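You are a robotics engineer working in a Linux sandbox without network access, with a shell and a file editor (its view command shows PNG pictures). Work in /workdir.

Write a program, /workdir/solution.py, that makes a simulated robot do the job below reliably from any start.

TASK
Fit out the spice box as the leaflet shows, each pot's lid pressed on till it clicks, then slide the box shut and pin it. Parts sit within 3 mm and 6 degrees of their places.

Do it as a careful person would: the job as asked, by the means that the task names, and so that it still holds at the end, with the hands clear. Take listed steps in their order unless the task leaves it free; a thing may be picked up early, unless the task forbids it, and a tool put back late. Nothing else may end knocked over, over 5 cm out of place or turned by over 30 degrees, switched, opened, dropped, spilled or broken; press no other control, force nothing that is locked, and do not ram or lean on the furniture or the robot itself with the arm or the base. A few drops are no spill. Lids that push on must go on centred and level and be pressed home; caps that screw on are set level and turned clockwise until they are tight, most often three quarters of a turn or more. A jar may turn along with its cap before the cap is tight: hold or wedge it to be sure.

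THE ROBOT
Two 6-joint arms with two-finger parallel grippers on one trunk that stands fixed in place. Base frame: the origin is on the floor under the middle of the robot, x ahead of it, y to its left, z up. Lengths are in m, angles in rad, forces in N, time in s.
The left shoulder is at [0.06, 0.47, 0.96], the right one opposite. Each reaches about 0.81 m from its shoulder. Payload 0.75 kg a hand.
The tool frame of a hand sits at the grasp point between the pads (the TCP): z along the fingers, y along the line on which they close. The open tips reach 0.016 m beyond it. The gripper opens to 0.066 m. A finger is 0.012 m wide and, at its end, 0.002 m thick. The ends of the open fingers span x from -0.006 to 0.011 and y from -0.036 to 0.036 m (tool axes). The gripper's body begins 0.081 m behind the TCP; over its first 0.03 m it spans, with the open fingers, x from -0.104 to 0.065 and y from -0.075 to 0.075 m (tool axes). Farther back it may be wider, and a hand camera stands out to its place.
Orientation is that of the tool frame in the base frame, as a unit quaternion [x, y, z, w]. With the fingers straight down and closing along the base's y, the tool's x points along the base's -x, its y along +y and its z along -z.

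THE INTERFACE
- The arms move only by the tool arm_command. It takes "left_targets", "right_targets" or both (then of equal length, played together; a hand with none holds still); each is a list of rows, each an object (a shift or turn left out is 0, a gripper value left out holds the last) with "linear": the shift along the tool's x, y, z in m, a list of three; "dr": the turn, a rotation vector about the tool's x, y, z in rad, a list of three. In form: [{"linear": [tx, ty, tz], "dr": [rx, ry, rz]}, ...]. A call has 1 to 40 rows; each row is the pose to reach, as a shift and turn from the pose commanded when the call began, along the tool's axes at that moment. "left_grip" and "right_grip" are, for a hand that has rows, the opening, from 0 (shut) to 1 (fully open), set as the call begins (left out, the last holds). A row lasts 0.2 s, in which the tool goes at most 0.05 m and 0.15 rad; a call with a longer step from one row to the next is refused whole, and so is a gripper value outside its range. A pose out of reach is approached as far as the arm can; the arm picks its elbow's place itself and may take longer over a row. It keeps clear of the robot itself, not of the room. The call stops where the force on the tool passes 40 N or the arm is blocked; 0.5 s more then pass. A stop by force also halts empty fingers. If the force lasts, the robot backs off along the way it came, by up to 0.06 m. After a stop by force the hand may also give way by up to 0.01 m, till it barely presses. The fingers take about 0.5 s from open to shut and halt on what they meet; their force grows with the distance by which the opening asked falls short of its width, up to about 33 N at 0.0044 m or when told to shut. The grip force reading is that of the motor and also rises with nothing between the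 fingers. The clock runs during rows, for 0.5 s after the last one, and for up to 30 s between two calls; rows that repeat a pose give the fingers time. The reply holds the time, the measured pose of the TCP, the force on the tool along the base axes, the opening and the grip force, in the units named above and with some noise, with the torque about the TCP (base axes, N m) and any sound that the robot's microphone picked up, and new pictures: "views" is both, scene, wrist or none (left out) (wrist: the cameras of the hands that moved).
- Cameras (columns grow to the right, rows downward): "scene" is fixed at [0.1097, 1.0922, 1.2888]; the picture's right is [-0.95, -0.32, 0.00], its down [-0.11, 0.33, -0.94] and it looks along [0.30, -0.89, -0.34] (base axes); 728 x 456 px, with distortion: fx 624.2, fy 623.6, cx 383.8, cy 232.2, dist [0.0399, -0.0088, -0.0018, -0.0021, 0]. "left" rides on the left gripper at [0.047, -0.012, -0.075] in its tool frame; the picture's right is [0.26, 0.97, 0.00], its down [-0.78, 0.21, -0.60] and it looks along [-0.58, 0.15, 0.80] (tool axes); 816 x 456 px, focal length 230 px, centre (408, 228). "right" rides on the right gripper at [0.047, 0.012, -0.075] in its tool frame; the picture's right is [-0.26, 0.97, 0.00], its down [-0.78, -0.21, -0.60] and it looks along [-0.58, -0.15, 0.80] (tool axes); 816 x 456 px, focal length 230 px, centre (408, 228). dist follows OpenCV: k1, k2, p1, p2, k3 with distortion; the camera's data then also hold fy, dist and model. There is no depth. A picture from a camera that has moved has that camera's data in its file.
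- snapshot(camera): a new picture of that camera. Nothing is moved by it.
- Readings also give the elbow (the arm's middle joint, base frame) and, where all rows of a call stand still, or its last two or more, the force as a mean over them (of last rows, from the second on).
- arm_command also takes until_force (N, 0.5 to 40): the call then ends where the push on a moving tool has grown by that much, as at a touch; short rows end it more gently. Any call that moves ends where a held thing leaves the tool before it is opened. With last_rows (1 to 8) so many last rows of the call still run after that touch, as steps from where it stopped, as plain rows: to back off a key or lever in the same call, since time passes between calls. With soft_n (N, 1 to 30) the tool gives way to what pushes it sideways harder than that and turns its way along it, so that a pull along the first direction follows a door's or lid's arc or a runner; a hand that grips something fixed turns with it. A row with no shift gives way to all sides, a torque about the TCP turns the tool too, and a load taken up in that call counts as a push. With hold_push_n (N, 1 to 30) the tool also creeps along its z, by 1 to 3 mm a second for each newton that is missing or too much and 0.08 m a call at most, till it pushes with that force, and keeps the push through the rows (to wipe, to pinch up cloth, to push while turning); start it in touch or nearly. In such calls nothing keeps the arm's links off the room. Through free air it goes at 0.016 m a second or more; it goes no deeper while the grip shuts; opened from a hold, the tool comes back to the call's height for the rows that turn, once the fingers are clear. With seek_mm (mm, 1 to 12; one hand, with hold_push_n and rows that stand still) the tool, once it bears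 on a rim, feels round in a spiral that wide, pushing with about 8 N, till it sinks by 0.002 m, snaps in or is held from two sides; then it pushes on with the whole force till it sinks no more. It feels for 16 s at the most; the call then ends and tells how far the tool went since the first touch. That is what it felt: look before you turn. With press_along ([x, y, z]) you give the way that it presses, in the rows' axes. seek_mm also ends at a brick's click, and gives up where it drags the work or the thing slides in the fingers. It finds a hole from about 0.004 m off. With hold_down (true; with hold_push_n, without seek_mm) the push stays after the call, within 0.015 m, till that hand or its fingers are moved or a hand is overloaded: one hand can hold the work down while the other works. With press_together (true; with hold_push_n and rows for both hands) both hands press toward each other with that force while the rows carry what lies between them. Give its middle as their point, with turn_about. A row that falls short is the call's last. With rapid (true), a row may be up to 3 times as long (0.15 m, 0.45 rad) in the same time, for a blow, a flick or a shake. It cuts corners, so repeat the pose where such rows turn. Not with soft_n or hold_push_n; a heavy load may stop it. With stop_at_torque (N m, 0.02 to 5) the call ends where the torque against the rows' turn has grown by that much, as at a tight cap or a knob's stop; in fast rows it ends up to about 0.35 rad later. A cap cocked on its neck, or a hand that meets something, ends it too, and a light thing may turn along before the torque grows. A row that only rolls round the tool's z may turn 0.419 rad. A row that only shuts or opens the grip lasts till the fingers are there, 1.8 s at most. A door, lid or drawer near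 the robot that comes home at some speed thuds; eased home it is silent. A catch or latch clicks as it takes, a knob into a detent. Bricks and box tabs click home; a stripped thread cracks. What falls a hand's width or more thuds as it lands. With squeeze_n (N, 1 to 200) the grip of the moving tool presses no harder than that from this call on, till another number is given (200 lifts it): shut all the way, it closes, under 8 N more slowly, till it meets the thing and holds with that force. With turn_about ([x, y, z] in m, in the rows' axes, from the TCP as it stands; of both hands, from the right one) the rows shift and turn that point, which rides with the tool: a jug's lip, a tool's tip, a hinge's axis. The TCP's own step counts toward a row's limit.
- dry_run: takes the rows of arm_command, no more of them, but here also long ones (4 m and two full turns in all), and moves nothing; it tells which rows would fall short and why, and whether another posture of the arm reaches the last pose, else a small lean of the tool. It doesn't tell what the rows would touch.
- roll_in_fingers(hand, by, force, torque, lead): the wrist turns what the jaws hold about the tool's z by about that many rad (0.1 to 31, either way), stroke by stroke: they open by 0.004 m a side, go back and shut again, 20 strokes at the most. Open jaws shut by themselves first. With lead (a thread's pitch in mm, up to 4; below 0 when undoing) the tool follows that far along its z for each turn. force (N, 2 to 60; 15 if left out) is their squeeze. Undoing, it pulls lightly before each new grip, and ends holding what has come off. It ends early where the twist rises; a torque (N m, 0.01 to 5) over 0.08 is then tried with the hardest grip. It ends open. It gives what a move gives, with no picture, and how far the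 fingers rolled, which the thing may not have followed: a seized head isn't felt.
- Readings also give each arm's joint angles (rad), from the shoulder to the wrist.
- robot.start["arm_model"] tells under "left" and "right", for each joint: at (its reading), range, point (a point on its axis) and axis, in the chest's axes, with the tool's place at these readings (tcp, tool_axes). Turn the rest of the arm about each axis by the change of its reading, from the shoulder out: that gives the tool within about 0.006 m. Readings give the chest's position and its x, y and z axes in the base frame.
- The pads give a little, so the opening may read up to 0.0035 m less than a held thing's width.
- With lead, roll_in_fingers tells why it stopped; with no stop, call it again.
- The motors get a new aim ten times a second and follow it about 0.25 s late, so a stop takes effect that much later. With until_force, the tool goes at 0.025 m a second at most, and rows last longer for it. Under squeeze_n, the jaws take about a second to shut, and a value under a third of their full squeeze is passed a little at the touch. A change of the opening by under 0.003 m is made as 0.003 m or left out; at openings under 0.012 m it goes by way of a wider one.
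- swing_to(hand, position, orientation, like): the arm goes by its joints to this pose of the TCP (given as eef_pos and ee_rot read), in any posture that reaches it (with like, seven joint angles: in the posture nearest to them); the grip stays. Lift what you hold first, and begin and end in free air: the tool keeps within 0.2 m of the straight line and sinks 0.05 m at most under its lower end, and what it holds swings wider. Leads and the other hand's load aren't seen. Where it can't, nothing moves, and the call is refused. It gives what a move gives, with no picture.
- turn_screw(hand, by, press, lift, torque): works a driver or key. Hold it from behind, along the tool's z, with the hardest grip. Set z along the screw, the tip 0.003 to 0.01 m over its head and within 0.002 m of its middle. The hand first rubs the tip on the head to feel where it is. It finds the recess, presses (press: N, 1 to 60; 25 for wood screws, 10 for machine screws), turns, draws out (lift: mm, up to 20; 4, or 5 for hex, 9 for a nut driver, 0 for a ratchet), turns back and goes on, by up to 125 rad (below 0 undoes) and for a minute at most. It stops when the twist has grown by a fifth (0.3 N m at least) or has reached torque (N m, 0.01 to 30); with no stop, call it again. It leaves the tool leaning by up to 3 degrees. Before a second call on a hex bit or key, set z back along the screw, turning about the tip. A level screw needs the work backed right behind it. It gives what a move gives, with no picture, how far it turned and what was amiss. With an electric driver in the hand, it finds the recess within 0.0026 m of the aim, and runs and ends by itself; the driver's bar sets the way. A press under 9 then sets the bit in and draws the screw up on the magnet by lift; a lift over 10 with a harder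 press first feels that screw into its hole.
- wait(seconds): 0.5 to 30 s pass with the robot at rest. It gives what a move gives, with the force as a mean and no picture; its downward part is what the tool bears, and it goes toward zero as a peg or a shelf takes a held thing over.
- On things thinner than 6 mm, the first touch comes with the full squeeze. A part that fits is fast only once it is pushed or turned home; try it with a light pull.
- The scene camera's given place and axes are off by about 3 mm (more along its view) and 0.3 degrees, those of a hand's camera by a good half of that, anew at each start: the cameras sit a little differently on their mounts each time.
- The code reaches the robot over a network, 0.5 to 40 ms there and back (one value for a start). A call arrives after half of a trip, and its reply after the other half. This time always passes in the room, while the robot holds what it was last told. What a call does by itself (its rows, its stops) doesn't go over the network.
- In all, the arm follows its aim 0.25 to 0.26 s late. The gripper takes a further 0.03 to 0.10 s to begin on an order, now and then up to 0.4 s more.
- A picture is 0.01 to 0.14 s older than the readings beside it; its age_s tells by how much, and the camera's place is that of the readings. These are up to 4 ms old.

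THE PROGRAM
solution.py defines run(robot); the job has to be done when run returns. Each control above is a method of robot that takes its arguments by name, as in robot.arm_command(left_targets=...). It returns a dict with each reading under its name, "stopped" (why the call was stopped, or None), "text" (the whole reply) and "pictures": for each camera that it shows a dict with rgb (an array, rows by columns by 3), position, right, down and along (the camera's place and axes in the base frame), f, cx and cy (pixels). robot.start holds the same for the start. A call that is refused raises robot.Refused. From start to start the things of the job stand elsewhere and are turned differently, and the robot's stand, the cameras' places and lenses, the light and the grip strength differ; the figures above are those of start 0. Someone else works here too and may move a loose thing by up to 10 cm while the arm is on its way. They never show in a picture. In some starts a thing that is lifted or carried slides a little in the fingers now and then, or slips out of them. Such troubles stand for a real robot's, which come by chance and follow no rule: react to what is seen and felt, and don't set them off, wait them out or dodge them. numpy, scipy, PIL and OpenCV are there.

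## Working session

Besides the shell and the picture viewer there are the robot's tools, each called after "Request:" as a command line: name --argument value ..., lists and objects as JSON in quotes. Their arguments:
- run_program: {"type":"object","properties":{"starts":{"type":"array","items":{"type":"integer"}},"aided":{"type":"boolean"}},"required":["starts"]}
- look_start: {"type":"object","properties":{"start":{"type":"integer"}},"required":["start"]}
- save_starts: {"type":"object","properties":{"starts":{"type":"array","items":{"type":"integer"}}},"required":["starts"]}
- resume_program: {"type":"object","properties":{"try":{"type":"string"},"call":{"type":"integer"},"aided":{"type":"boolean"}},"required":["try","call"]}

Start 0 reads:
clock: 0.0
left_eef_pos: [0.3345, 0.1138, 1.0354]
left_ee_rot: [0.003, 1.0, 0.01, -0.007]
left_force: [0.5, -0.2, -0.3]
left_ft_torque: [-0.03, -0.02, 0.03]
left_finger_gap: 0.066
left_grip_force: 0.1
left_joint angles: [0.915, 0.333, 0.0, 1.199, 0.0, 1.632, 0.909]
left_elbow: [0.1542, 0.348, 1.2237]
right_eef_pos: [0.3058, -0.1782, 1.0873]
right_ee_rot: [-0.002, 1.0, -0.008, -0.007]
right_force: [-0.1, -0.1, 0.3]
right_ft_torque: [-0.01, 0.01, -0.02]
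right_finger_gap: 0.066
right_grip_force: 0.0
right_joint angles: [0.871, 0.096, 0.0, 1.361, 0.0, 1.705, 0.866]
right_elbow: [0.1159, -0.4031, 1.253]
chest position: [0.0, 0.0001, 0.96]
chest axes: [[1.0, -0.0002, 0.0], [0.0002, 1.0, 0.0], [0.0, 0.0, 1.0]]
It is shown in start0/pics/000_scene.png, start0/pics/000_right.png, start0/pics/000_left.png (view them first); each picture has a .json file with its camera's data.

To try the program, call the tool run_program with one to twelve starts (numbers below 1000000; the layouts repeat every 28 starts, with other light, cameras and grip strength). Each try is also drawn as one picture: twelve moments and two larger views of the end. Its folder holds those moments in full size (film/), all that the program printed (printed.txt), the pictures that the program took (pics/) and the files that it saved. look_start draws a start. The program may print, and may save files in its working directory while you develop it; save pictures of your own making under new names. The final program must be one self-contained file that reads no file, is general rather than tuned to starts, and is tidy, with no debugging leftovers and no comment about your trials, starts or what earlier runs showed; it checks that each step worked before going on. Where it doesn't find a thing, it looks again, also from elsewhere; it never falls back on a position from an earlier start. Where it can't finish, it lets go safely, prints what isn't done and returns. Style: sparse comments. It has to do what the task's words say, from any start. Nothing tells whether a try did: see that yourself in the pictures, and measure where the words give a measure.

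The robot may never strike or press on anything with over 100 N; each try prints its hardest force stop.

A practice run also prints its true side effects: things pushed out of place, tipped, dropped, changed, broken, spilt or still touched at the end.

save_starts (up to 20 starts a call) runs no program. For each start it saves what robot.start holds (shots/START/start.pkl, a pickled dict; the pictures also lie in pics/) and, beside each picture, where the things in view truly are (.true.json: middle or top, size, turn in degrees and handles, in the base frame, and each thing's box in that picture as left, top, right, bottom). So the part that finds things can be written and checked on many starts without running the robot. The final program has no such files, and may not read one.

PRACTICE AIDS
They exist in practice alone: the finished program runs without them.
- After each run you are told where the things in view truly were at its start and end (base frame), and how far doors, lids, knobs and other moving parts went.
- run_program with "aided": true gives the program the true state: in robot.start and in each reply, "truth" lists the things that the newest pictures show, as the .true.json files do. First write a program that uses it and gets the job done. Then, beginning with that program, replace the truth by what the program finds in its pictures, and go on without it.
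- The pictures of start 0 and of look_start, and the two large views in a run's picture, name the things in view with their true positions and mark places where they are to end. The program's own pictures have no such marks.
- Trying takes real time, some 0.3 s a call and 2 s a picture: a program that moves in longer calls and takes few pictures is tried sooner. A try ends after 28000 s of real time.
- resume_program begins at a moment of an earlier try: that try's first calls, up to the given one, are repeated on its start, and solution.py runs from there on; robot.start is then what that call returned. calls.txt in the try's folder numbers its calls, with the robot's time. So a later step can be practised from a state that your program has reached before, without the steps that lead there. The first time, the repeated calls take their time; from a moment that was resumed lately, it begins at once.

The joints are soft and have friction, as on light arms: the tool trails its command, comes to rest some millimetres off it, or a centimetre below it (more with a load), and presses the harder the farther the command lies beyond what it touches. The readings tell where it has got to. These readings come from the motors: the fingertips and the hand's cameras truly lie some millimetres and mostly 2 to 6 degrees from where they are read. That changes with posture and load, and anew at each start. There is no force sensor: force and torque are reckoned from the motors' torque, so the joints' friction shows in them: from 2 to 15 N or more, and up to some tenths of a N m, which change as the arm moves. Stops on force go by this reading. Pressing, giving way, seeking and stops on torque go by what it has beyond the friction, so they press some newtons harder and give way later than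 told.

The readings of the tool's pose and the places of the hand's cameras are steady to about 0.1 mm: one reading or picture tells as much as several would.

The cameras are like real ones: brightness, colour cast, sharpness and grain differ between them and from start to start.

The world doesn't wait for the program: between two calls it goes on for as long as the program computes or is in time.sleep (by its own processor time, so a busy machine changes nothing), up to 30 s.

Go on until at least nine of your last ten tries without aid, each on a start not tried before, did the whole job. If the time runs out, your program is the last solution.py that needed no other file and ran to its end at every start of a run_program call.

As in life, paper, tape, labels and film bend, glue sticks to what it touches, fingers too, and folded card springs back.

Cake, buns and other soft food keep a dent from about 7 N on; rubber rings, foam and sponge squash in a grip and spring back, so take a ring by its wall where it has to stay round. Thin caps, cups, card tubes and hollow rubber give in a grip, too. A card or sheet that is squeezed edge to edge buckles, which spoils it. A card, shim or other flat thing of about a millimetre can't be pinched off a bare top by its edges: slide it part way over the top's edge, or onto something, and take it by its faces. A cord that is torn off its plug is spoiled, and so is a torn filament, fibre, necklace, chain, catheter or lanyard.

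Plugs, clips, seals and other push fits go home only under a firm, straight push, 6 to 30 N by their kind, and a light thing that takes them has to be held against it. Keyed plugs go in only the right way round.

```bash
cd /workdir; ls -laR . | head -50; cat start0/pics/*.json; nproc; free -g; python3 -V
```

```text
.:
total 16
drwxr-xr-x  4 agent agent 4096 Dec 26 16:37 .
drwxr-xr-x 22 root  root  4096 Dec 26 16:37 ..
drwxr-xr-x  2 agent agent 4096 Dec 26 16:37 pics
drwxr-xr-x  3 agent agent 4096 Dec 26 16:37 start0

./pics:
total 8
drwxr-xr-x 2 agent agent 4096 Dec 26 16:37 .
drwxr-xr-x 4 agent agent 4096 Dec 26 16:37 ..

./start0:
total 12
drwxr-xr-x 3 agent agent 4096 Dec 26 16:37 .
drwxr-xr-x 4 agent agent 4096 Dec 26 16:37 ..
drwxr-xr-x 2 agent agent 4096 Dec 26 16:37 pics

./start0/pics:
total 1580
drwxr-xr-x 2 agent agent   4096 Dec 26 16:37 .
drwxr-xr-x 3 agent agent   4096 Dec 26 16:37 ..
-rw-r--r-- 1 agent agent    196 Jan  1  1970 000_left.json
-rw-r--r-- 1 agent agent 543172 Jan  1  1970 000_left.png
-rw-r--r-- 1 agent agent    201 Jan  1  1970 000_right.json
-rw-r--r-- 1 agent agent 559567 Jan  1  1970 000_right.png
-rw-r--r-- 1 agent agent    277 Jan  1  1970 000_scene.json
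-rw-r--r-- 1 agent agent 489817 Jan  1  1970 000_scene.png
{"position": [0.2892, 0.0989, 1.111], "right": [-0.2522, 0.9674, 0.0207], "down": [0.7846, 0.1919, 0.5894], "along": [0.5662, 0.1649, -0.8075], "f": 229.7, "cx": 408.0, "cy": 228.0, "age_s": 0.03}{"position": [0.2594, -0.1644, 1.1645], "right": [0.2518, 0.9676, -0.0194], "down": [0.7842, -0.1922, 0.5901], "along": [0.5672, -0.1638, -0.8071], "f": 229.7, "cx": 408.0, "cy": 228.0, "age_s": 0.029}{"position": [0.1097, 1.0922, 1.2888], "right": [-0.9471, -0.321, 0.0], "down": [-0.1107, 0.3266, -0.9386], "along": [0.3013, -0.889, -0.3449], "f": 624.2, "cx": 383.8, "cy": 232.2, "fy": 623.6, "dist": [0.0399, -0.0088, -0.0018, -0.0021, 0], "model": "radial", "age_s": 0.024}2
               total        used        free      shared  buff/cache   available
Mem:               3           0           3           0           0           3
Swap:              0           0           0
Python 3.13.15
```

View /workdir/start0/pics/000_scene.png

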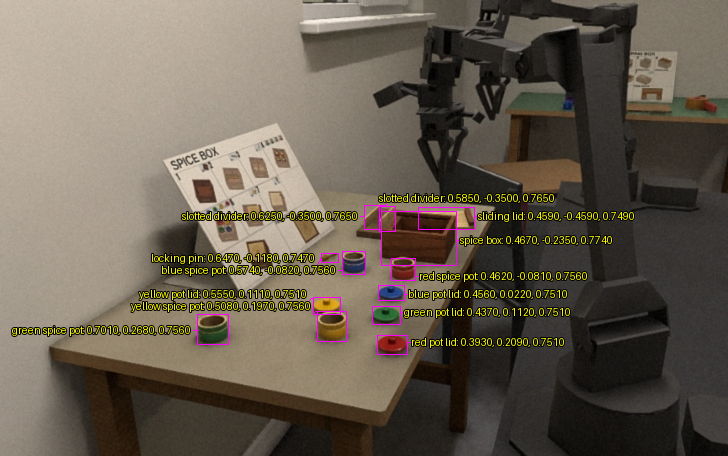

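View /workdir/start0/pics/000_right.png

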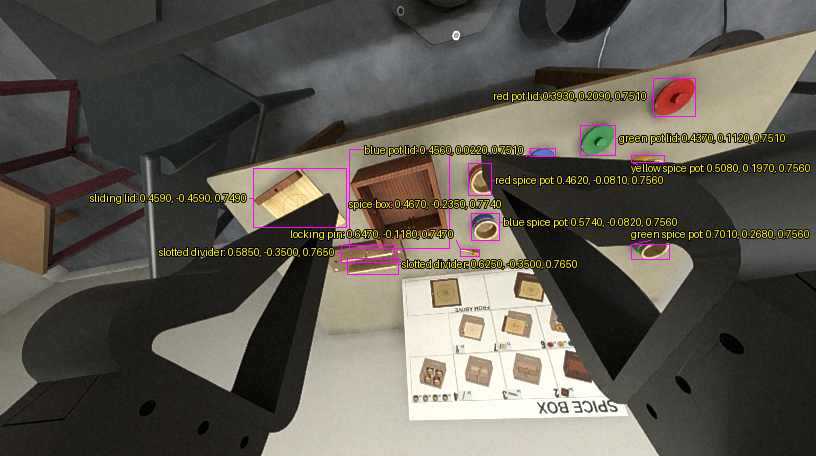

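View /workdir/start0/pics/000_left.png

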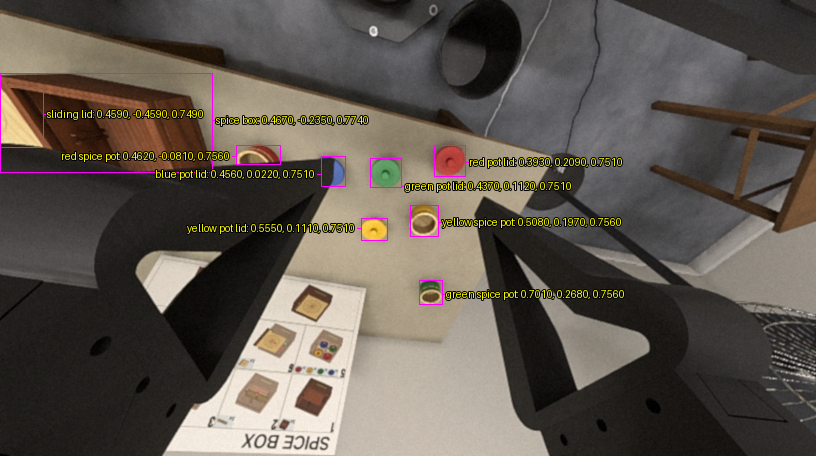

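Request:
save_starts --starts '[0,1,2,3,4,5,6,7,8,9,10,11,12,13]'

```text
shots/0: start.pkl, pics/000_scene.true.json, pics/000_right.true.json, pics/000_left.true.json
shots/1: start.pkl, pics/000_scene.true.json, pics/000_right.true.json, pics/000_left.true.json
shots/2: start.pkl, pics/000_scene.true.json, pics/000_right.true.json, pics/000_left.true.json
shots/3: start.pkl, pics/000_scene.true.json, pics/000_right.true.json, pics/000_left.true.json
shots/4: start.pkl, pics/000_scene.true.json, pics/000_right.true.json, pics/000_left.true.json
shots/5: start.pkl, pics/000_scene.true.json, pics/000_right.true.json, pics/000_left.true.json
shots/6: start.pkl, pics/000_scene.true.json, pics/000_right.true.json, pics/000_left.true.json
shots/7: start.pkl, pics/000_scene.true.json, pics/000_right.true.json, pics/000_left.true.json
shots/8: start.pkl, pics/000_scene.true.json, pics/000_right.true.json, pics/000_left.true.json
shots/9: start.pkl, pics/000_scene.true.json, pics/000_right.true.json, pics/000_left.true.json
shots/10: start.pkl, pics/000_scene.true.json, pics/000_right.true.json, pics/000_left.true.json
shots/11: start.pkl, pics/000_scene.true.json, pics/000_right.true.json, pics/000_left.true.json
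shots/12: start.pkl, pics/000_scene.true.json, pics/000_right.true.json, pics/000_left.true.json
shots/13: start.pkl, pics/000_scene.true.json, pics/000_right.true.json, pics/000_left.true.json
```

Request:
look_start --start 1

```text
clock: 0.0
left_eef_pos: [0.3717, 0.1903, 1.0069]
left_ee_rot: [0.002, 1.0, 0.007, -0.008]
left_force: [-0.4, 0.2, -0.8]
left_ft_torque: [0.0, -0.02, 0.05]
left_finger_gap: 0.0661
left_grip_force: 0.0
left_joint angles: [0.731, 0.223, 0.0, 1.456, 0.0, 1.484, 0.726]
left_elbow: [0.1529, 0.3871, 1.239]
right_eef_pos: [0.3425, -0.0821, 1.0075]
right_ee_rot: [-0.003, 1.0, -0.009, -0.006]
right_force: [0.5, 0.1, -0.3]
right_ft_torque: [-0.04, 0.04, -0.01]
right_finger_gap: 0.0661
right_grip_force: 0.1
right_joint angles: [0.942, 0.452, 0.0, 1.108, 0.0, 1.604, 0.934]
right_elbow: [0.1691, -0.321, 1.2039]
chest position: [0.0001, -0.0001, 0.9599]
chest axes: [[1.0, -0.0002, 0.0], [0.0002, 1.0, 0.0], [0.0, 0.0, 1.0]]
pictures: runs/002_start1/pics/000_scene.png, runs/002_start1/pics/000_right.png, runs/002_start1/pics/000_left.png
```

Request:
save_starts --starts '[14,15,16,17,18,19,20,21,22,23,24,25,26,27]'

```text
shots/14: start.pkl, pics/000_scene.true.json, pics/000_right.true.json, pics/000_left.true.json
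shots/15: start.pkl, pics/000_scene.true.json, pics/000_right.true.json, pics/000_left.true.json
shots/16: start.pkl, pics/000_scene.true.json, pics/000_right.true.json, pics/000_left.true.json
shots/17: start.pkl, pics/000_scene.true.json, pics/000_right.true.json, pics/000_left.true.json
shots/18: start.pkl, pics/000_scene.true.json, pics/000_right.true.json, pics/000_left.true.json
shots/19: start.pkl, pics/000_scene.true.json, pics/000_right.true.json, pics/000_left.true.json
shots/20: start.pkl, pics/000_scene.true.json, pics/000_right.true.json, pics/000_left.true.json
shots/21: start.pkl, pics/000_scene.true.json, pics/000_right.true.json, pics/000_left.true.json
shots/22: start.pkl, pics/000_scene.true.json, pics/000_right.true.json, pics/000_left.true.json
shots/23: start.pkl, pics/000_scene.true.json, pics/000_right.true.json, pics/000_left.true.json
shots/24: start.pkl, pics/000_scene.true.json, pics/000_right.true.json, pics/000_left.true.json
shots/25: start.pkl, pics/000_scene.true.json, pics/000_right.true.json, pics/000_left.true.json
shots/26: start.pkl, pics/000_scene.true.json, pics/000_right.true.json, pics/000_left.true.json
shots/27: start.pkl, pics/000_scene.true.json, pics/000_right.true.json, pics/000_left.true.json
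```

```bash
cd /workdir; cat shots/0/pics/000_scene.true.json; echo; python3 -c "
import pickle
s=pickle.load(open('shots/0/start.pkl','rb'))
for k,v in s.items():
    if k=='pictures':
        for c,p in v.items(): print(c,{a:(b if a!='rgb' else b.shape) for a,b in p.items()})
    else: print(k,v)
"; pip list 2>/dev/null
```

```text
{"time_s": 0.0, "things": [{"name": "spice box", "centre": [0.467, -0.235, 0.774], "size": [0.147, 0.142, 0.069], "yaw": 3.0, "tilt": 0, "foot_top_z": [0.74, 0.809], "box": [381, 211, 456, 265]}, {"name": "slotted divider", "centre": [0.585, -0.35, 0.765], "size": [0.123, 0.004, 0.038], "yaw": -90.0, "tilt": 0, "foot_top_z": [0.746, 0.784], "box": [379, 206, 395, 231]}, {"name": "slotted divider", "centre": [0.625, -0.35, 0.765], "size": [0.123, 0.004, 0.038], "yaw": -90.0, "tilt": 180, "foot_top_z": [0.746, 0.784], "box": [364, 205, 381, 229]}, {"name": "red spice pot", "centre": [0.462, -0.081, 0.756], "size": [0.05, 0.05, 0.032], "yaw": 21.0, "tilt": 0, "foot_top_z": [0.74, 0.772], "box": [391, 258, 415, 280]}, {"name": "yellow spice pot", "centre": [0.508, 0.197, 0.756], "size": [0.05, 0.05, 0.032], "yaw": -118.0, "tilt": 0, "foot_top_z": [0.74, 0.772], "box": [317, 311, 346, 341]}, {"name": "green spice pot", "centre": [0.701, 0.268, 0.756], "size": [0.05, 0.05, 0.032], "yaw": 33.0, "tilt": 0, "foot_top_z": [0.74, 0.772], "box": [197, 314, 228, 344]}, {"name": "blue spice pot", "centre": [0.574, -0.082, 0.756], "size": [0.05, 0.05, 0.032], "yaw": -138.0, "tilt": 0, "foot_top_z": [0.74, 0.772], "box": [342, 251, 365, 274]}, {"name": "sliding lid", "centre": [0.459, -0.459, 0.749], "size": [0.142, 0.131, 0.018], "yaw": -163.0, "tilt": 0, "foot_top_z": [0.74, 0.758], "box": [418, 207, 474, 229]}, {"name": "locking pin", "centre": [0.647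, -0.118, 0.747], "size": [0.014, 0.014, 0.045], "yaw": 153.0, "tilt": 90, "foot_top_z": [0.74, 0.754], "box": [321, 253, 338, 262]}, {"name": "red pot lid", "centre": [0.393, 0.209, 0.751], "size": [0.05, 0.05, 0.022], "yaw": -176.0, "tilt": 0, "foot_top_z": [0.74, 0.762], "box": [377, 335, 407, 354]}, {"name": "yellow pot lid", "centre": [0.555, 0.111, 0.751], "size": [0.05, 0.05, 0.022], "yaw": 56.0, "tilt": 0, "foot_top_z": [0.74, 0.762], "box": [313, 297, 340, 314]}, {"name": "green pot lid", "centre": [0.437, 0.112, 0.751], "size": [0.05, 0.05, 0.022], "yaw": 103.0, "tilt": 0, "foot_top_z": [0.74, 0.762], "box": [372, 306, 400, 324]}, {"name": "blue pot lid", "centre": [0.456, 0.022, 0.751], "size": [0.05, 0.05, 0.022], "yaw": -163.0, "tilt": 0, "foot_top_z": [0.74, 0.762], "box": [378, 285, 404, 300]}]}
stopped None
text clock: 0.0
left_eef_pos: [0.3345, 0.1138, 1.0354]
left_ee_rot: [0.003, 1.0, 0.01, -0.007]
left_force: [0.5, -0.2, -0.3]
left_ft_torque: [-0.03, -0.02, 0.03]
left_finger_gap: 0.066
left_grip_force: 0.1
left_joint angles: [0.915, 0.333, 0.0, 1.199, 0.0, 1.632, 0.909]
left_elbow: [0.1542, 0.348, 1.2237]
right_eef_pos: [0.3058, -0.1782, 1.0873]
right_ee_rot: [-0.002, 1.0, -0.008, -0.007]
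right_force: [-0.1, -0.1, 0.3]
right_ft_torque: [-0.01, 0.01, -0.02]
right_finger_gap: 0.066
right_grip_force: 0.0
right_joint angles: [0.871, 0.096, 0.0, 1.361, 0.0, 1.705, 0.866]
right_elbow: [0.1159, -0.4031, 1.253]
chest position: [0.0, 0.0001, 0.96]
chest axes: [[1.0, -0.0002, 0.0], [0.0002, 1.0, 0.0], [0.0, 0.0, 1.0]]
clock 0.0
left_eef_pos [0.3345, 0.1138, 1.0354]
left_ee_rot [0.003, 1.0, 0.01, -0.007]
left_force [0.5, -0.2, -0.3]
left_ft_torque [-0.03, -0.02, 0.03]
left_finger_gap 0.066
left_grip_force 0.1
left_joint angles [0.915, 0.333, 0.0, 1.199, 0.0, 1.632, 0.909]
left_elbow [0.1542, 0.348, 1.2237]
right_eef_pos [0.3058, -0.1782, 1.0873]
right_ee_rot [-0.002, 1.0, -0.008, -0.007]
right_force [-0.1, -0.1, 0.3]
right_ft_torque [-0.01, 0.01, -0.02]
right_finger_gap 0.066
right_grip_force 0.0
right_joint angles [0.871, 0.096, 0.0, 1.361, 0.0, 1.705, 0.866]
right_elbow [0.1159, -0.4031, 1.253]
chest position [0.0, 0.0001, 0.96]
chest axes [[1.0, -0.0002, 0.0], [0.0002, 1.0, 0.0], [0.0, 0.0, 1.0]]
scene {'position': array([0.1097, 1.0922, 1.2888]), 'right': array([-0.9471, -0.321 ,  0.    ]), 'down': array([-0.1107,  0.3266, -0.9386]), 'along': array([ 0.3013, -0.889 , -0.3449]), 'f': 624.2, 'cx': 383.8, 'cy': 232.2, 'fy': 623.6, 'dist': array([ 0.0399, -0.0088, -0.0018, -0.0021,  0.    ]), 'model': 'radial', 'age_s': 0.024, 'rgb': (456, 728, 3)}
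right {'position': array([ 0.2594, -0.1644,  1.1645]), 'right': array([ 0.2518,  0.9676, -0.0194]), 'down': array([ 0.7842, -0.1922,  0.5901]), 'along': array([ 0.5672, -0.1638, -0.8071]), 'f': 229.7, 'cx': 408.0, 'cy': 228.0, 'age_s': 0.029, 'rgb': (456, 816, 3)}
left {'position': array([0.2892, 0.0989, 1.111 ]), 'right': array([-0.2522,  0.9674,  0.0207]), 'down': array([0.7846, 0.1919, 0.5894]), 'along': array([ 0.5662,  0.1649, -0.8075]), 'f': 229.7, 'cx': 408.0, 'cy': 228.0, 'age_s': 0.03, 'rgb': (456, 816, 3)}
arm_model {'left': {'at': [0.91385, 0.33388, 0.0, 1.19956, 0.00035, 1.63171, 0.90879], 'range': [[-3.05433, 3.05433], [-1.81514, 1.22173], [0.0, 0.0], [0.03491, 3.10669], [-3.05433, 3.05433], [-1.8326, 2.19911], [-3.05433, 3.05433]], 'point': [[0.06, 0.47, -0.048], [0.06, 0.47, 0.0], [0.06, 0.47, 0.0], [0.1544, 0.3476, 0.2639], [0.2765, 0.1893, 0.2713], [0.3375, 0.1102, 0.2751], [0.3359, 0.1121, 0.1704]], 'axis': [[0.0, 0.0, -1.0], [0.7919, 0.6107, 0.0], [0.0, 0.0, 0.0], [0.7919, 0.6107, 0.0], [-0.6102, 0.7913, -0.0372], [0.7919, 0.6106, -0.0004], [0.0148, -0.0185, 0.9997]], 'slides': [False, False, False, False, False, False, False], 'tcp': [0.3346, 0.1139, 0.0754], 'tool_axes': [[-0.9999, 0.0042, 0.0141], [0.0044, 0.9998, 0.0185], [-0.014, 0.0185, -0.9997]]}, 'right': {'at': [0.87074, 0.09529, 0.0, 1.36153, 0.00035, 1.70588, 0.86603], 'range': [[-3.05433, 3.05433], [-1.81514, 1.22173], [0.0, 0.0], [0.03491, 3.10669], [-3.05433, 3.05433], [-1.8326, 2.19911], [-3.05433, 3.05433]], 'point': [[0.06, -0.47, -0.0481], [0.06, -0.47, 0.0], [0.06, -0.47, 0.0], [0.1166, -0.4028, 0.293], [0.2446, -0.2508, 0.3157], [0.3086, -0.1749, 0.3271], [0.3071, -0.1765, 0.2224]], 'axis': [[0.0, 0.0, 1.0], [-0.7649, 0.6442, 0.0], [0.0, 0.0, 0.0], [-0.7649, 0.6442, 0.0], [0.64, 0.7599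, 0.1137], [-0.7649, 0.6442, 0.0003], [-0.0139, -0.016, -0.9998]], 'slides': [False, False, False, False, False, False, False], 'tcp': [0.3059, -0.178, 0.1274], 'tool_axes': [[-0.9999, -0.0039, 0.0131], [-0.0041, 0.9999, -0.0159], [-0.0131, -0.016, -0.9998]]}}
```

View /workdir/runs/002_start1/pics/000_scene.png

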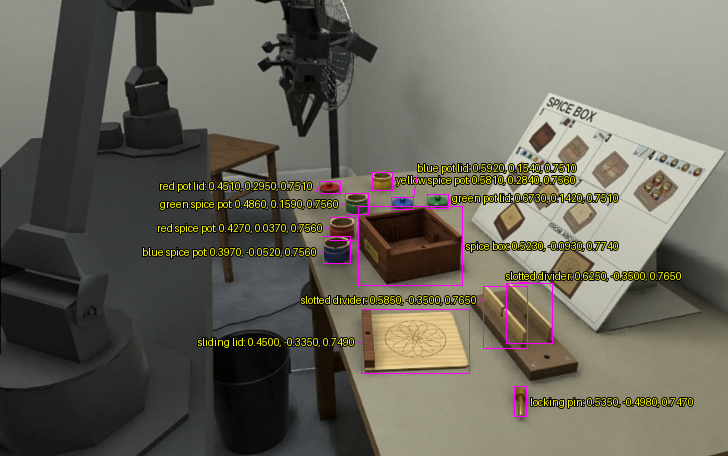

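```bash
cd /workdir; mkdir -p tools v; cat > tools/common.py <<'E'
import pickle, json, numpy as np, cv2
def load(i):
    s=pickle.load(open(f'/workdir/shots/{i}/start.pkl','rb'))
    th={}
    for c in ['scene','left','right']:
        seen={}
        for t in json.load(open(f'/workdir/shots/{i}/pics/000_{c}.true.json'))['things']:
            n=t['name']
            if n=='slotted divider': n+=' %.3f %.3f'%tuple(t['centre'][:2])
            th[n]=t
    return s,th
def save(name,im,scale=1):
    if scale!=1: im=cv2.resize(im,None,fx=scale,fy=scale,interpolation=cv2.INTER_CUBIC)
    cv2.imwrite('/workdir/v/'+name+'.png',im[...,::-1])
E
python3 -c "
import sys; sys.path.insert(0,'tools')
from common import *
for i in range(28):
    s,th=load(i)
    print(i, np.round(s['pictures']['scene']['position'],2), s['pictures']['scene']['f'], s['pictures']['left']['f'], s['pictures']['left']['rgb'].shape,s['pictures']['scene']['rgb'].shape, s['chest position'],len(th))
    for n,t in th.items():
        if 'pot' not in n: print('    ',n,t['centre'],t['size'],t['yaw'],t['tilt'])
    print('    ',[(n.split()[0][0]+n.split()[-1][0],t['centre'][:2]) for n,t in th.items() if 'pot' in n])
for k in range(0,28,6):
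    ims=[cv2.resize(load(i%28)[0]['pictures']['scene']['rgb'],(728,456)) for i in range(k,k+6)]
    save('sc%d'%k,np.vstack([np.hstack(ims[j:j+2]) for j in (0,2,4)]))
"
```

```text
0 [0.11 1.09 1.29] 624.2 229.7 (456, 816, 3) (456, 728, 3) [0.0, 0.0001, 0.96] 13
     spice box [0.467, -0.235, 0.774] [0.147, 0.142, 0.069] 3.0 0
     slotted divider 0.585 -0.350 [0.585, -0.35, 0.765] [0.123, 0.004, 0.038] -90.0 0
     slotted divider 0.625 -0.350 [0.625, -0.35, 0.765] [0.123, 0.004, 0.038] -90.0 180
     sliding lid [0.459, -0.459, 0.749] [0.142, 0.131, 0.018] -163.0 0
     locking pin [0.647, -0.118, 0.747] [0.014, 0.014, 0.045] 153.0 90
     [('rp', [0.462, -0.081]), ('yp', [0.508, 0.197]), ('gp', [0.701, 0.268]), ('bp', [0.574, -0.082]), ('rl', [0.393, 0.209]), ('yl', [0.555, 0.111]), ('gl', [0.437, 0.112]), ('bl', [0.456, 0.022])]
1 [ 0.23 -0.95  1.23] 549.2 229.7 (456, 816, 3) (456, 728, 3) [0.0001, -0.0001, 0.9599] 13
     spice box [0.523, -0.093, 0.774] [0.147, 0.142, 0.069] -85.0 0
     slotted divider 0.585 -0.350 [0.585, -0.35, 0.765] [0.123, 0.004, 0.038] -90.0 0
     slotted divider 0.625 -0.350 [0.625, -0.35, 0.765] [0.123, 0.004, 0.038] -90.0 180
     sliding lid [0.45, -0.335, 0.749] [0.142, 0.131, 0.018] 168.0 0
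     locking pin [0.535, -0.498, 0.747] [0.014, 0.014, 0.045] 152.0 90
     [('rp', [0.427, 0.037]), ('yp', [0.581, 0.284]), ('gp', [0.486, 0.159]), ('bp', [0.397, -0.052]), ('rl', [0.451, 0.295]), ('yl', [0.569, 0.049]), ('gl', [0.673, 0.142]), ('bl', [0.592, 0.154])]
2 [-0.02 -0.82  1.27] 624.2 229.7 (456, 816, 3) (456, 728, 3) [-0.0002, -0.0, 0.9602] 13
     spice box [0.458, -0.243, 0.774] [0.147, 0.142, 0.069] -88.0 0
     slotted divider 0.585 -0.300 [0.585, -0.3, 0.765] [0.123, 0.004, 0.038] -90.0 0
     slotted divider 0.625 -0.300 [0.625, -0.3, 0.765] [0.123, 0.004, 0.038] -90.0 180
     sliding lid [0.481, -0.443, 0.749] [0.142, 0.131, 0.018] 84.0 0
     locking pin [0.619, -0.178, 0.747] [0.014, 0.014, 0.045] 140.0 90
     [('rp', [0.447, -0.059]), ('yp', [0.481, 0.109]), ('gp', [0.537, 0.002]), ('bp', [0.4, 0.053]), ('rl', [0.57, 0.222]), ('yl', [0.429, 0.264]), ('gl', [0.699, 0.259]), ('bl', [0.553, 0.309])]
3 [-0.06  1.11  1.21] 624.2 229.7 (456, 816, 3) (456, 728, 3) [0.0, 0.0, 0.96] 13
     spice box [0.415, -0.101, 0.774] [0.147, 0.142, 0.069] 56.0 0
     slotted divider 0.535 -0.300 [0.535, -0.3, 0.765] [0.123, 0.004, 0.038] -90.0 0
     slotted divider 0.575 -0.300 [0.575, -0.3, 0.765] [0.123, 0.004, 0.038] -90.0 180
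     sliding lid [0.394, -0.378, 0.749] [0.142, 0.131, 0.018] -11.0 0
     locking pin [0.622, -0.185, 0.747] [0.014, 0.014, 0.045] 84.0 90
     [('rp', [0.577, -0.025]), ('yp', [0.395, 0.281]), ('gp', [0.35, 0.071]), ('bp', [0.587, -0.116]), ('rl', [0.466, 0.057]), ('yl', [0.605, 0.08]), ('gl', [0.363, 0.367]), ('bl', [0.467, 0.161])]
4 [ 0.11 -0.98  1.13] 598.0 229.7 (456, 816, 3) (456, 728, 3) [0.0001, 0.0, 0.9599] 13
     spice box [0.408, -0.114, 0.774] [0.147, 0.142, 0.069] -89.0 0
     slotted divider 0.535 -0.350 [0.535, -0.35, 0.765] [0.123, 0.004, 0.038] -90.0 0
     slotted divider 0.575 -0.350 [0.575, -0.35, 0.765] [0.123, 0.004, 0.038] -90.0 180
     sliding lid [0.429, -0.47, 0.749] [0.142, 0.131, 0.018] 97.0 0
     locking pin [0.506, -0.251, 0.747] [0.014, 0.014, 0.045] 107.0 90
     [('rp', [0.397, -0.313]), ('yp', [0.528, 0.05]), ('gp', [0.563, -0.038]), ('bp', [0.367, 0.041]), ('rl', [0.39, 0.305]), ('yl', [0.555, 0.222]), ('gl', [0.471, 0.184]), ('bl', [0.365, 0.165])]
5 [ 0.25 -0.98  1.32] 497.3 229.7 (456, 816, 3) (456, 728, 3) [-0.0001, 0.0, 0.96] 13
     spice box [0.532, -0.164, 0.774] [0.147, 0.142, 0.069] 162.0 0
     slotted divider 0.535 -0.350 [0.535, -0.35, 0.765] [0.123, 0.004, 0.038] -90.0 0
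     slotted divider 0.575 -0.350 [0.575, -0.35, 0.765] [0.123, 0.004, 0.038] -90.0 180
     sliding lid [0.4, -0.44, 0.749] [0.142, 0.131, 0.018] 97.0 0
     locking pin [0.502, -0.554, 0.747] [0.014, 0.014, 0.045] 83.0 90
     [('rp', [0.35, 0.205]), ('yp', [0.429, 0.079]), ('gp', [0.565, 0.178]), ('bp', [0.356, -0.001]), ('rl', [0.439, 0.292]), ('yl', [0.559, 0.017]), ('gl', [0.369, -0.115]), ('bl', [0.48, 0.16])]
6 [ 0.08 -0.93  1.23] 624.2 229.7 (456, 816, 3) (456, 728, 3) [0.0003, -0.0001, 0.9598] 13
     spice box [0.482, -0.167, 0.774] [0.147, 0.142, 0.069] 52.0 0
     slotted divider 0.585 -0.350 [0.585, -0.35, 0.765] [0.123, 0.004, 0.038] -90.0 0
     slotted divider 0.625 -0.350 [0.625, -0.35, 0.765] [0.123, 0.004, 0.038] -90.0 180
     sliding lid [0.451, -0.38, 0.749] [0.142, 0.131, 0.018] 94.0 0
     locking pin [0.634, -0.52, 0.747] [0.014, 0.014, 0.045] -117.0 90
     [('rp', [0.54, -0.005]), ('yp', [0.447, 0.114]), ('gp', [0.418, 0.328]), ('bp', [0.458, 0.23]), ('rl', [0.506, 0.324]), ('yl', [0.612, 0.1]), ('gl', [0.634, -0.041]), ('bl', [0.647, 0.223])]
7 [0.15 0.71 1.22] 612.7 229.7 (456, 816, 3) (456, 728, 3) [-0.0001, -0.0001, 0.96] 13
     spice box [0.399, -0.178, 0.774] [0.147, 0.142, 0.069] 178.0 0
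     slotted divider 0.535 -0.350 [0.535, -0.35, 0.765] [0.123, 0.004, 0.038] -90.0 0
     slotted divider 0.575 -0.350 [0.575, -0.35, 0.765] [0.123, 0.004, 0.038] -90.0 180
     sliding lid [0.431, -0.481, 0.749] [0.142, 0.131, 0.018] 87.0 0
     locking pin [0.522, -0.163, 0.747] [0.014, 0.014, 0.045] -4.0 90
     [('rp', [0.493, -0.027]), ('yp', [0.397, 0.246]), ('gp', [0.585, 0.016]), ('bp', [0.339, -0.027]), ('rl', [0.593, 0.157]), ('yl', [0.58, -0.088]), ('gl', [0.387, 0.062]), ('bl', [0.529, 0.252])]
8 [ 0.24 -0.99  1.2 ] 539.1 229.7 (456, 816, 3) (456, 728, 3) [0.0, -0.0, 0.96] 13
     spice box [0.443, -0.126, 0.774] [0.147, 0.142, 0.069] 152.0 0
     slotted divider 0.535 -0.350 [0.535, -0.35, 0.765] [0.123, 0.004, 0.038] -90.0 0
     slotted divider 0.575 -0.350 [0.575, -0.35, 0.765] [0.123, 0.004, 0.038] -90.0 180
     sliding lid [0.423, -0.33, 0.749] [0.142, 0.131, 0.018] 81.0 0
     locking pin [0.508, -0.528, 0.747] [0.014, 0.014, 0.045] 83.0 90
     [('rp', [0.387, 0.287]), ('yp', [0.611, 0.106]), ('gp', [0.482, 0.16]), ('bp', [0.37, 0.042]), ('rl', [0.596, 0.269]), ('yl', [0.475, 0.037]), ('gl', [0.604, -0.209]), ('bl', [0.509, 0.291])]
9 [0.07 0.71 1.11] 624.2 229.7 (456, 816, 3) (456, 728, 3) [0.0001, -0.0002, 0.9601] 13
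     spice box [0.457, -0.225, 0.774] [0.147, 0.142, 0.069] 103.0 0
     slotted divider 0.585 -0.350 [0.585, -0.35, 0.765] [0.123, 0.004, 0.038] -90.0 0
     slotted divider 0.625 -0.350 [0.625, -0.35, 0.765] [0.123, 0.004, 0.038] -90.0 180
     sliding lid [0.464, -0.468, 0.749] [0.142, 0.131, 0.018] -68.0 0
     locking pin [0.633, -0.248, 0.747] [0.014, 0.014, 0.045] -52.0 90
     [('rp', [0.46, 0.032]), ('yp', [0.73, 0.17]), ('gp', [0.573, 0.027]), ('bp', [0.431, -0.058]), ('rl', [0.485, 0.287]), ('yl', [0.631, -0.089]), ('gl', [0.564, 0.108]), ('bl', [0.432, 0.198])]
10 [ 0.11 -0.96  1.13] 624.2 229.7 (456, 816, 3) (456, 728, 3) [0.0, 0.0002, 0.9599] 14
     spice box [0.434, -0.096, 0.774] [0.147, 0.142, 0.069] -112.0 0
     slotted divider 0.535 -0.300 [0.535, -0.3, 0.765] [0.123, 0.004, 0.038] -90.0 0
     slotted divider 0.575 -0.300 [0.575, -0.3, 0.765] [0.123, 0.004, 0.038] -90.0 180
     sliding lid [0.421, -0.318, 0.749] [0.142, 0.131, 0.018] 104.0 0
     locking pin [0.512, -0.498, 0.747] [0.014, 0.014, 0.045] 36.0 90
     leaflet [0.765, -0.162, 0.873] [0.42, 0.193, 0.265] -93.0 0
     [('rp', [0.58, -0.09]), ('yp', [0.61, 0.104]), ('gp', [0.611, 0.334]), ('bp', [0.393, 0.065]), ('rl', [0.352, 0.213]), ('yl', [0.479, 0.103]), ('gl', [0.362, 0.373]), ('bl', [0.576, 0.241])]
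11 [ 0.03 -0.87  1.28] 598.7 229.7 (456, 816, 3) (456, 728, 3) [-0.0002, 0.0, 0.9601] 13
     spice box [0.556, -0.144, 0.774] [0.147, 0.142, 0.069] 32.0 0
     slotted divider 0.585 -0.350 [0.585, -0.35, 0.765] [0.123, 0.004, 0.038] -90.0 0
     slotted divider 0.625 -0.350 [0.625, -0.35, 0.765] [0.123, 0.004, 0.038] -90.0 180
     sliding lid [0.462, -0.422, 0.749] [0.142, 0.131, 0.018] 136.0 0
     locking pin [0.444, -0.278, 0.747] [0.014, 0.014, 0.045] 81.0 90
     [('rp', [0.489, 0.026]), ('yp', [0.454, 0.216]), ('gp', [0.541, 0.279]), ('bp', [0.444, 0.123]), ('rl', [0.419, 0.299]), ('yl', [0.58, 0.106]), ('gl', [0.6, 0.026]), ('bl', [0.379, 0.224])]
12 [ 0.14 -0.91  1.27] 624.2 229.7 (456, 816, 3) (456, 728, 3) [-0.0001, 0.0, 0.9599] 13
     spice box [0.463, -0.236, 0.774] [0.147, 0.142, 0.069] 105.0 0
     slotted divider 0.585 -0.350 [0.585, -0.35, 0.765] [0.123, 0.004, 0.038] -90.0 0
     slotted divider 0.625 -0.350 [0.625, -0.35, 0.765] [0.123, 0.004, 0.038] -90.0 180
     sliding lid [0.463, -0.445, 0.749] [0.142, 0.131, 0.018] -119.0 0
     locking pin [0.652, -0.376, 0.747] [0.014, 0.014, 0.045] 20.0 90
     [('rp', [0.61, -0.133]), ('yp', [0.452, 0.096]), ('gp', [0.632, 0.191]), ('bp', [0.555, 0.011]), ('rl', [0.411, -0.084]), ('yl', [0.518, 0.247]), ('gl', [0.464, 0.325]), ('bl', [0.381, 0.175])]
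13 [0.24 0.79 1.15] 525.5 229.7 (456, 816, 3) (456, 728, 3) [0.0, -0.0001, 0.9598] 13
     spice box [0.463, -0.116, 0.774] [0.147, 0.142, 0.069] -91.0 0
     slotted divider 0.535 -0.350 [0.535, -0.35, 0.765] [0.123, 0.004, 0.038] -90.0 0
     slotted divider 0.575 -0.350 [0.575, -0.35, 0.765] [0.123, 0.004, 0.038] -90.0 180
     sliding lid [0.406, -0.393, 0.749] [0.142, 0.131, 0.018] 2.0 0
     locking pin [0.369, -0.262, 0.747] [0.014, 0.014, 0.045] -171.0 90
     [('rp', [0.605, -0.099]), ('yp', [0.582, 0.063]), ('gp', [0.392, 0.318]), ('bp', [0.491, 0.259]), ('rl', [0.483, 0.034]), ('yl', [0.345, -0.151]), ('gl', [0.529, 0.166]), ('bl', [0.389, 0.157])]
14 [0.09 0.78 1.24] 624.2 229.7 (456, 816, 3) (456, 728, 3) [0.0001, -0.0001, 0.9598] 14
     spice box [0.495, -0.107, 0.774] [0.147, 0.142, 0.069] 143.0 0
     slotted divider 0.535 -0.300 [0.535, -0.3, 0.765] [0.123, 0.004, 0.038] -90.0 0
     slotted divider 0.575 -0.300 [0.575, -0.3, 0.765] [0.123, 0.004, 0.038] -90.0 180
     sliding lid [0.42, -0.417, 0.749] [0.142, 0.131, 0.018] -62.0 0
     locking pin [0.412, -0.252, 0.747] [0.014, 0.014, 0.045] -9.0 90
     leaflet [0.729, -0.18, 0.873] [0.42, 0.193, 0.265] -90.0 0
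     [('rp', [0.414, 0.206]), ('yp', [0.332, 0.236]), ('gp', [0.646, 0.203]), ('bp', [0.378, 0.075]), ('rl', [0.52, 0.364]), ('yl', [0.549, 0.043]), ('gl', [0.426, 0.289]), ('bl', [0.549, 0.268])]
15 [ 0.07 -0.88  1.21] 617.2 229.7 (456, 816, 3) (456, 728, 3) [0.0001, 0.0, 0.9599] 13
     spice box [0.456, -0.117, 0.774] [0.147, 0.142, 0.069] -59.0 0
     slotted divider 0.585 -0.300 [0.585, -0.3, 0.765] [0.123, 0.004, 0.038] -90.0 0
     slotted divider 0.625 -0.300 [0.625, -0.3, 0.765] [0.123, 0.004, 0.038] -90.0 180
     sliding lid [0.453, -0.397, 0.749] [0.142, 0.131, 0.018] -51.0 0
     locking pin [0.488, -0.261, 0.747] [0.014, 0.014, 0.045] -164.0 90
     [('rp', [0.527, 0.07]), ('yp', [0.68, 0.198]), ('gp', [0.591, 0.265]), ('bp', [0.628, -0.08]), ('rl', [0.411, 0.254]), ('yl', [0.61, 0.083]), ('gl', [0.426, 0.107]), ('bl', [0.645, 0.358])]
16 [-0.05  1.06  1.39] 624.2 229.7 (456, 816, 3) (456, 728, 3) [0.0001, 0.0001, 0.96] 13
     spice box [0.448, -0.147, 0.774] [0.147, 0.142, 0.069] 19.0 0
     slotted divider 0.585 -0.300 [0.585, -0.3, 0.765] [0.123, 0.004, 0.038] -90.0 0
     slotted divider 0.625 -0.300 [0.625, -0.3, 0.765] [0.123, 0.004, 0.038] -90.0 180
     sliding lid [0.445, -0.344, 0.749] [0.142, 0.131, 0.018] -178.0 0
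     locking pin [0.501, -0.437, 0.747] [0.014, 0.014, 0.045] 135.0 90
     [('rp', [0.598, -0.084]), ('yp', [0.601, 0.109]), ('gp', [0.503, 0.37]), ('bp', [0.473, 0.12]), ('rl', [0.436, 0.033]), ('yl', [0.527, 0.221]), ('gl', [0.523, 0.004]), ('bl', [0.606, 0.34])]
17 [ 0.2  -0.92  1.27] 524.0 229.7 (456, 816, 3) (456, 728, 3) [0.0002, -0.0, 0.9599] 13
     spice box [0.539, -0.064, 0.774] [0.147, 0.142, 0.069] 16.0 0
     slotted divider 0.535 -0.300 [0.535, -0.3, 0.765] [0.123, 0.004, 0.038] -90.0 0
     slotted divider 0.575 -0.300 [0.575, -0.3, 0.765] [0.123, 0.004, 0.038] -90.0 180
     sliding lid [0.42, -0.443, 0.749] [0.142, 0.131, 0.018] 179.0 0
     locking pin [0.622, -0.391, 0.747] [0.014, 0.014, 0.045] 65.0 90
     [('rp', [0.348, -0.187]), ('yp', [0.637, 0.212]), ('gp', [0.479, 0.108]), ('bp', [0.392, 0.048]), ('rl', [0.522, 0.309]), ('yl', [0.497, 0.213]), ('gl', [0.429, 0.33]), ('bl', [0.401, 0.249])]
18 [ 0.12 -0.86  1.13] 577.6 229.7 (456, 816, 3) (456, 728, 3) [-0.0, 0.0001, 0.9601] 13
     spice box [0.46, -0.073, 0.774] [0.147, 0.142, 0.069] -90.0 0
     slotted divider 0.535 -0.300 [0.535, -0.3, 0.765] [0.123, 0.004, 0.038] -90.0 0
     slotted divider 0.575 -0.300 [0.575, -0.3, 0.765] [0.123, 0.004, 0.038] -90.0 180
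     sliding lid [0.426, -0.26, 0.749] [0.142, 0.131, 0.018] 56.0 0
     locking pin [0.461, -0.413, 0.747] [0.014, 0.014, 0.045] 40.0 90
     [('rp', [0.564, 0.369]), ('yp', [0.682, 0.143]), ('gp', [0.423, 0.145]), ('bp', [0.348, 0.153]), ('rl', [0.564, 0.096]), ('yl', [0.586, -0.041]), ('gl', [0.535, 0.176]), ('bl', [0.353, 0.057])]
19 [0.22 0.92 1.31] 555.2 229.7 (456, 816, 3) (456, 728, 3) [0.0, 0.0001, 0.9599] 13
     spice box [0.422, 0.012, 0.774] [0.147, 0.142, 0.069] -103.0 0
     slotted divider 0.535 -0.250 [0.535, -0.25, 0.765] [0.123, 0.004, 0.038] -90.0 0
     slotted divider 0.575 -0.250 [0.575, -0.25, 0.765] [0.123, 0.004, 0.038] -90.0 180
     sliding lid [0.412, -0.269, 0.749] [0.142, 0.131, 0.018] -7.0 0
     locking pin [0.759, -0.313, 0.747] [0.014, 0.014, 0.045] -74.0 90
     [('rp', [0.592, -0.062]), ('yp', [0.595, 0.175]), ('gp', [0.508, 0.208]), ('bp', [0.442, -0.15]), ('rl', [0.368, 0.405]), ('yl', [0.424, 0.183]), ('gl', [0.492, 0.328]), ('bl', [0.604, 0.267])]
20 [-0.02  0.78  1.19] 596.6 229.7 (456, 816, 3) (456, 728, 3) [0.0001, 0.0, 0.96] 13
     spice box [0.523, -0.041, 0.774] [0.147, 0.142, 0.069] 37.0 0
     slotted divider 0.535 -0.300 [0.535, -0.3, 0.765] [0.123, 0.004, 0.038] -90.0 0
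     slotted divider 0.575 -0.300 [0.575, -0.3, 0.765] [0.123, 0.004, 0.038] -90.0 180
     sliding lid [0.416, -0.322, 0.749] [0.142, 0.131, 0.018] 53.0 0
     locking pin [0.517, -0.462, 0.747] [0.014, 0.014, 0.045] 79.0 90
     [('rp', [0.345, 0.331]), ('yp', [0.401, 0.116]), ('gp', [0.528, 0.25]), ('bp', [0.369, 0.232]), ('rl', [0.551, 0.118]), ('yl', [0.471, 0.169]), ('gl', [0.52, 0.368]), ('bl', [0.448, 0.27])]
21 [ 0.26 -1.08  1.18] 614.8 229.7 (456, 816, 3) (456, 728, 3) [0.0001, 0.0001, 0.96] 13
     spice box [0.494, -0.131, 0.774] [0.147, 0.142, 0.069] -134.0 0
     slotted divider 0.535 -0.350 [0.535, -0.35, 0.765] [0.123, 0.004, 0.038] -90.0 0
     slotted divider 0.575 -0.350 [0.575, -0.35, 0.765] [0.123, 0.004, 0.038] -90.0 180
     sliding lid [0.409, -0.458, 0.749] [0.142, 0.131, 0.018] 53.0 0
     locking pin [0.672, -0.525, 0.747] [0.014, 0.014, 0.045] -151.0 90
     [('rp', [0.625, 0.134]), ('yp', [0.362, 0.087]), ('gp', [0.344, -0.105]), ('bp', [0.58, 0.234]), ('rl', [0.336, 0.254]), ('yl', [0.543, 0.042]), ('gl', [0.481, 0.122]), ('bl', [0.427, 0.254])]
22 [-0.03 -0.84  1.27] 599.4 229.7 (456, 816, 3) (456, 728, 3) [-0.0001, -0.0001, 0.96] 14
     spice box [0.429, -0.158, 0.774] [0.147, 0.142, 0.069] -13.0 0
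     slotted divider 0.535 -0.350 [0.535, -0.35, 0.765] [0.123, 0.004, 0.038] -90.0 0
     slotted divider 0.575 -0.350 [0.575, -0.35, 0.765] [0.123, 0.004, 0.038] -90.0 180
     sliding lid [0.407, -0.351, 0.749] [0.142, 0.131, 0.018] -91.0 0
     locking pin [0.489, -0.514, 0.747] [0.014, 0.014, 0.045] 79.0 90
     leaflet [0.768, -0.067, 0.873] [0.42, 0.193, 0.265] -86.0 0
     [('rp', [0.488, 0.151]), ('yp', [0.376, 0.264]), ('gp', [0.38, 0.184]), ('bp', [0.385, -0.011]), ('rl', [0.577, 0.136]), ('yl', [0.568, -0.194]), ('gl', [0.619, -0.109]), ('bl', [0.516, 0.293])]
23 [ 0.28 -0.97  1.26] 522.4 229.7 (456, 816, 3) (456, 728, 3) [0.0, -0.0001, 0.9599] 13
     spice box [0.414, -0.106, 0.774] [0.147, 0.142, 0.069] 169.0 0
     slotted divider 0.535 -0.350 [0.535, -0.35, 0.765] [0.123, 0.004, 0.038] -90.0 0
     slotted divider 0.575 -0.350 [0.575, -0.35, 0.765] [0.123, 0.004, 0.038] -90.0 180
     sliding lid [0.407, -0.442, 0.749] [0.142, 0.131, 0.018] -111.0 0
     locking pin [0.521, -0.503, 0.747] [0.014, 0.014, 0.045] 74.0 90
     [('rp', [0.578, -0.072]), ('yp', [0.418, 0.241]), ('gp', [0.423, 0.072]), ('bp', [0.317, 0.058]), ('rl', [0.684, 0.174]), ('yl', [0.449, -0.293]), ('gl', [0.543, 0.086]), ('bl', [0.53, 0.172])]
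24 [-0.   -0.78  1.21] 624.2 229.7 (456, 816, 3) (456, 728, 3) [0.0002, 0.0001, 0.96] 14
     spice box [0.464, 0.007, 0.774] [0.147, 0.142, 0.069] -2.0 0
     slotted divider 0.535 -0.200 [0.535, -0.2, 0.765] [0.123, 0.004, 0.038] -90.0 0
     slotted divider 0.575 -0.200 [0.575, -0.2, 0.765] [0.123, 0.004, 0.038] -90.0 180
     sliding lid [0.413, -0.333, 0.749] [0.142, 0.131, 0.018] -20.0 0
     locking pin [0.445, -0.138, 0.747] [0.014, 0.014, 0.045] -114.0 90
     leaflet [0.755, -0.086, 0.873] [0.42, 0.193, 0.265] -95.0 0
     [('rp', [0.335, -0.019]), ('yp', [0.548, 0.452]), ('gp', [0.42, 0.348]), ('bp', [0.592, 0.086]), ('rl', [0.353, 0.2]), ('yl', [0.458, 0.162]), ('gl', [0.66, 0.336]), ('bl', [0.474, 0.275])]
25 [ 0.1  -1.01  1.11] 610.5 229.7 (456, 816, 3) (456, 728, 3) [-0.0001, -0.0001, 0.9599] 13
     spice box [0.517, -0.145, 0.774] [0.147, 0.142, 0.069] -128.0 0
     slotted divider 0.535 -0.350 [0.535, -0.35, 0.765] [0.123, 0.004, 0.038] -90.0 0
     slotted divider 0.575 -0.350 [0.575, -0.35, 0.765] [0.123, 0.004, 0.038] -90.0 180
     sliding lid [0.432, -0.343, 0.749] [0.142, 0.131, 0.018] -85.0 0
     locking pin [0.497, -0.55, 0.747] [0.014, 0.014, 0.045] 25.0 90
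     [('rp', [0.368, 0.043]), ('yp', [0.363, 0.162]), ('gp', [0.405, 0.277]), ('bp', [0.35, -0.071]), ('rl', [0.445, 0.014]), ('yl', [0.574, 0.111]), ('gl', [0.585, 0.301]), ('bl', [0.663, 0.195])]
26 [ 0.22 -0.97  1.18] 589.1 229.7 (456, 816, 3) (456, 728, 3) [0.0, -0.0001, 0.9599] 13
     spice box [0.566, -0.133, 0.774] [0.147, 0.142, 0.069] 114.0 0
     slotted divider 0.585 -0.350 [0.585, -0.35, 0.765] [0.123, 0.004, 0.038] -90.0 0
     slotted divider 0.625 -0.350 [0.625, -0.35, 0.765] [0.123, 0.004, 0.038] -90.0 180
     sliding lid [0.442, -0.425, 0.749] [0.142, 0.131, 0.018] 79.0 0
     locking pin [0.729, -0.417, 0.747] [0.014, 0.014, 0.045] -46.0 90
     [('rp', [0.524, 0.056]), ('yp', [0.549, 0.211]), ('gp', [0.419, -0.214]), ('bp', [0.401, -0.131]), ('rl', [0.42, 0.111]), ('yl', [0.454, 0.222]), ('gl', [0.615, 0.073]), ('bl', [0.599, 0.291])]
27 [ 0.01 -0.99  1.26] 624.2 229.7 (456, 816, 3) (456, 728, 3) [0.0001, -0.0001, 0.96] 13
     spice box [0.439, -0.044, 0.774] [0.147, 0.142, 0.069] -168.0 0
     slotted divider 0.585 -0.300 [0.585, -0.3, 0.765] [0.123, 0.004, 0.038] -90.0 0
     slotted divider 0.625 -0.300 [0.625, -0.3, 0.765] [0.123, 0.004, 0.038] -90.0 180
     sliding lid [0.461, -0.382, 0.749] [0.142, 0.131, 0.018] 4.0 0
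     locking pin [0.51, -0.177, 0.747] [0.014, 0.014, 0.045] -5.0 90
     [('rp', [0.657, -0.144]), ('yp', [0.49, 0.166]), ('gp', [0.628, -0.063]), ('bp', [0.401, 0.086]), ('rl', [0.436, 0.372]), ('yl', [0.579, 0.055]), ('gl', [0.717, 0.222]), ('bl', [0.647, 0.344])]
```

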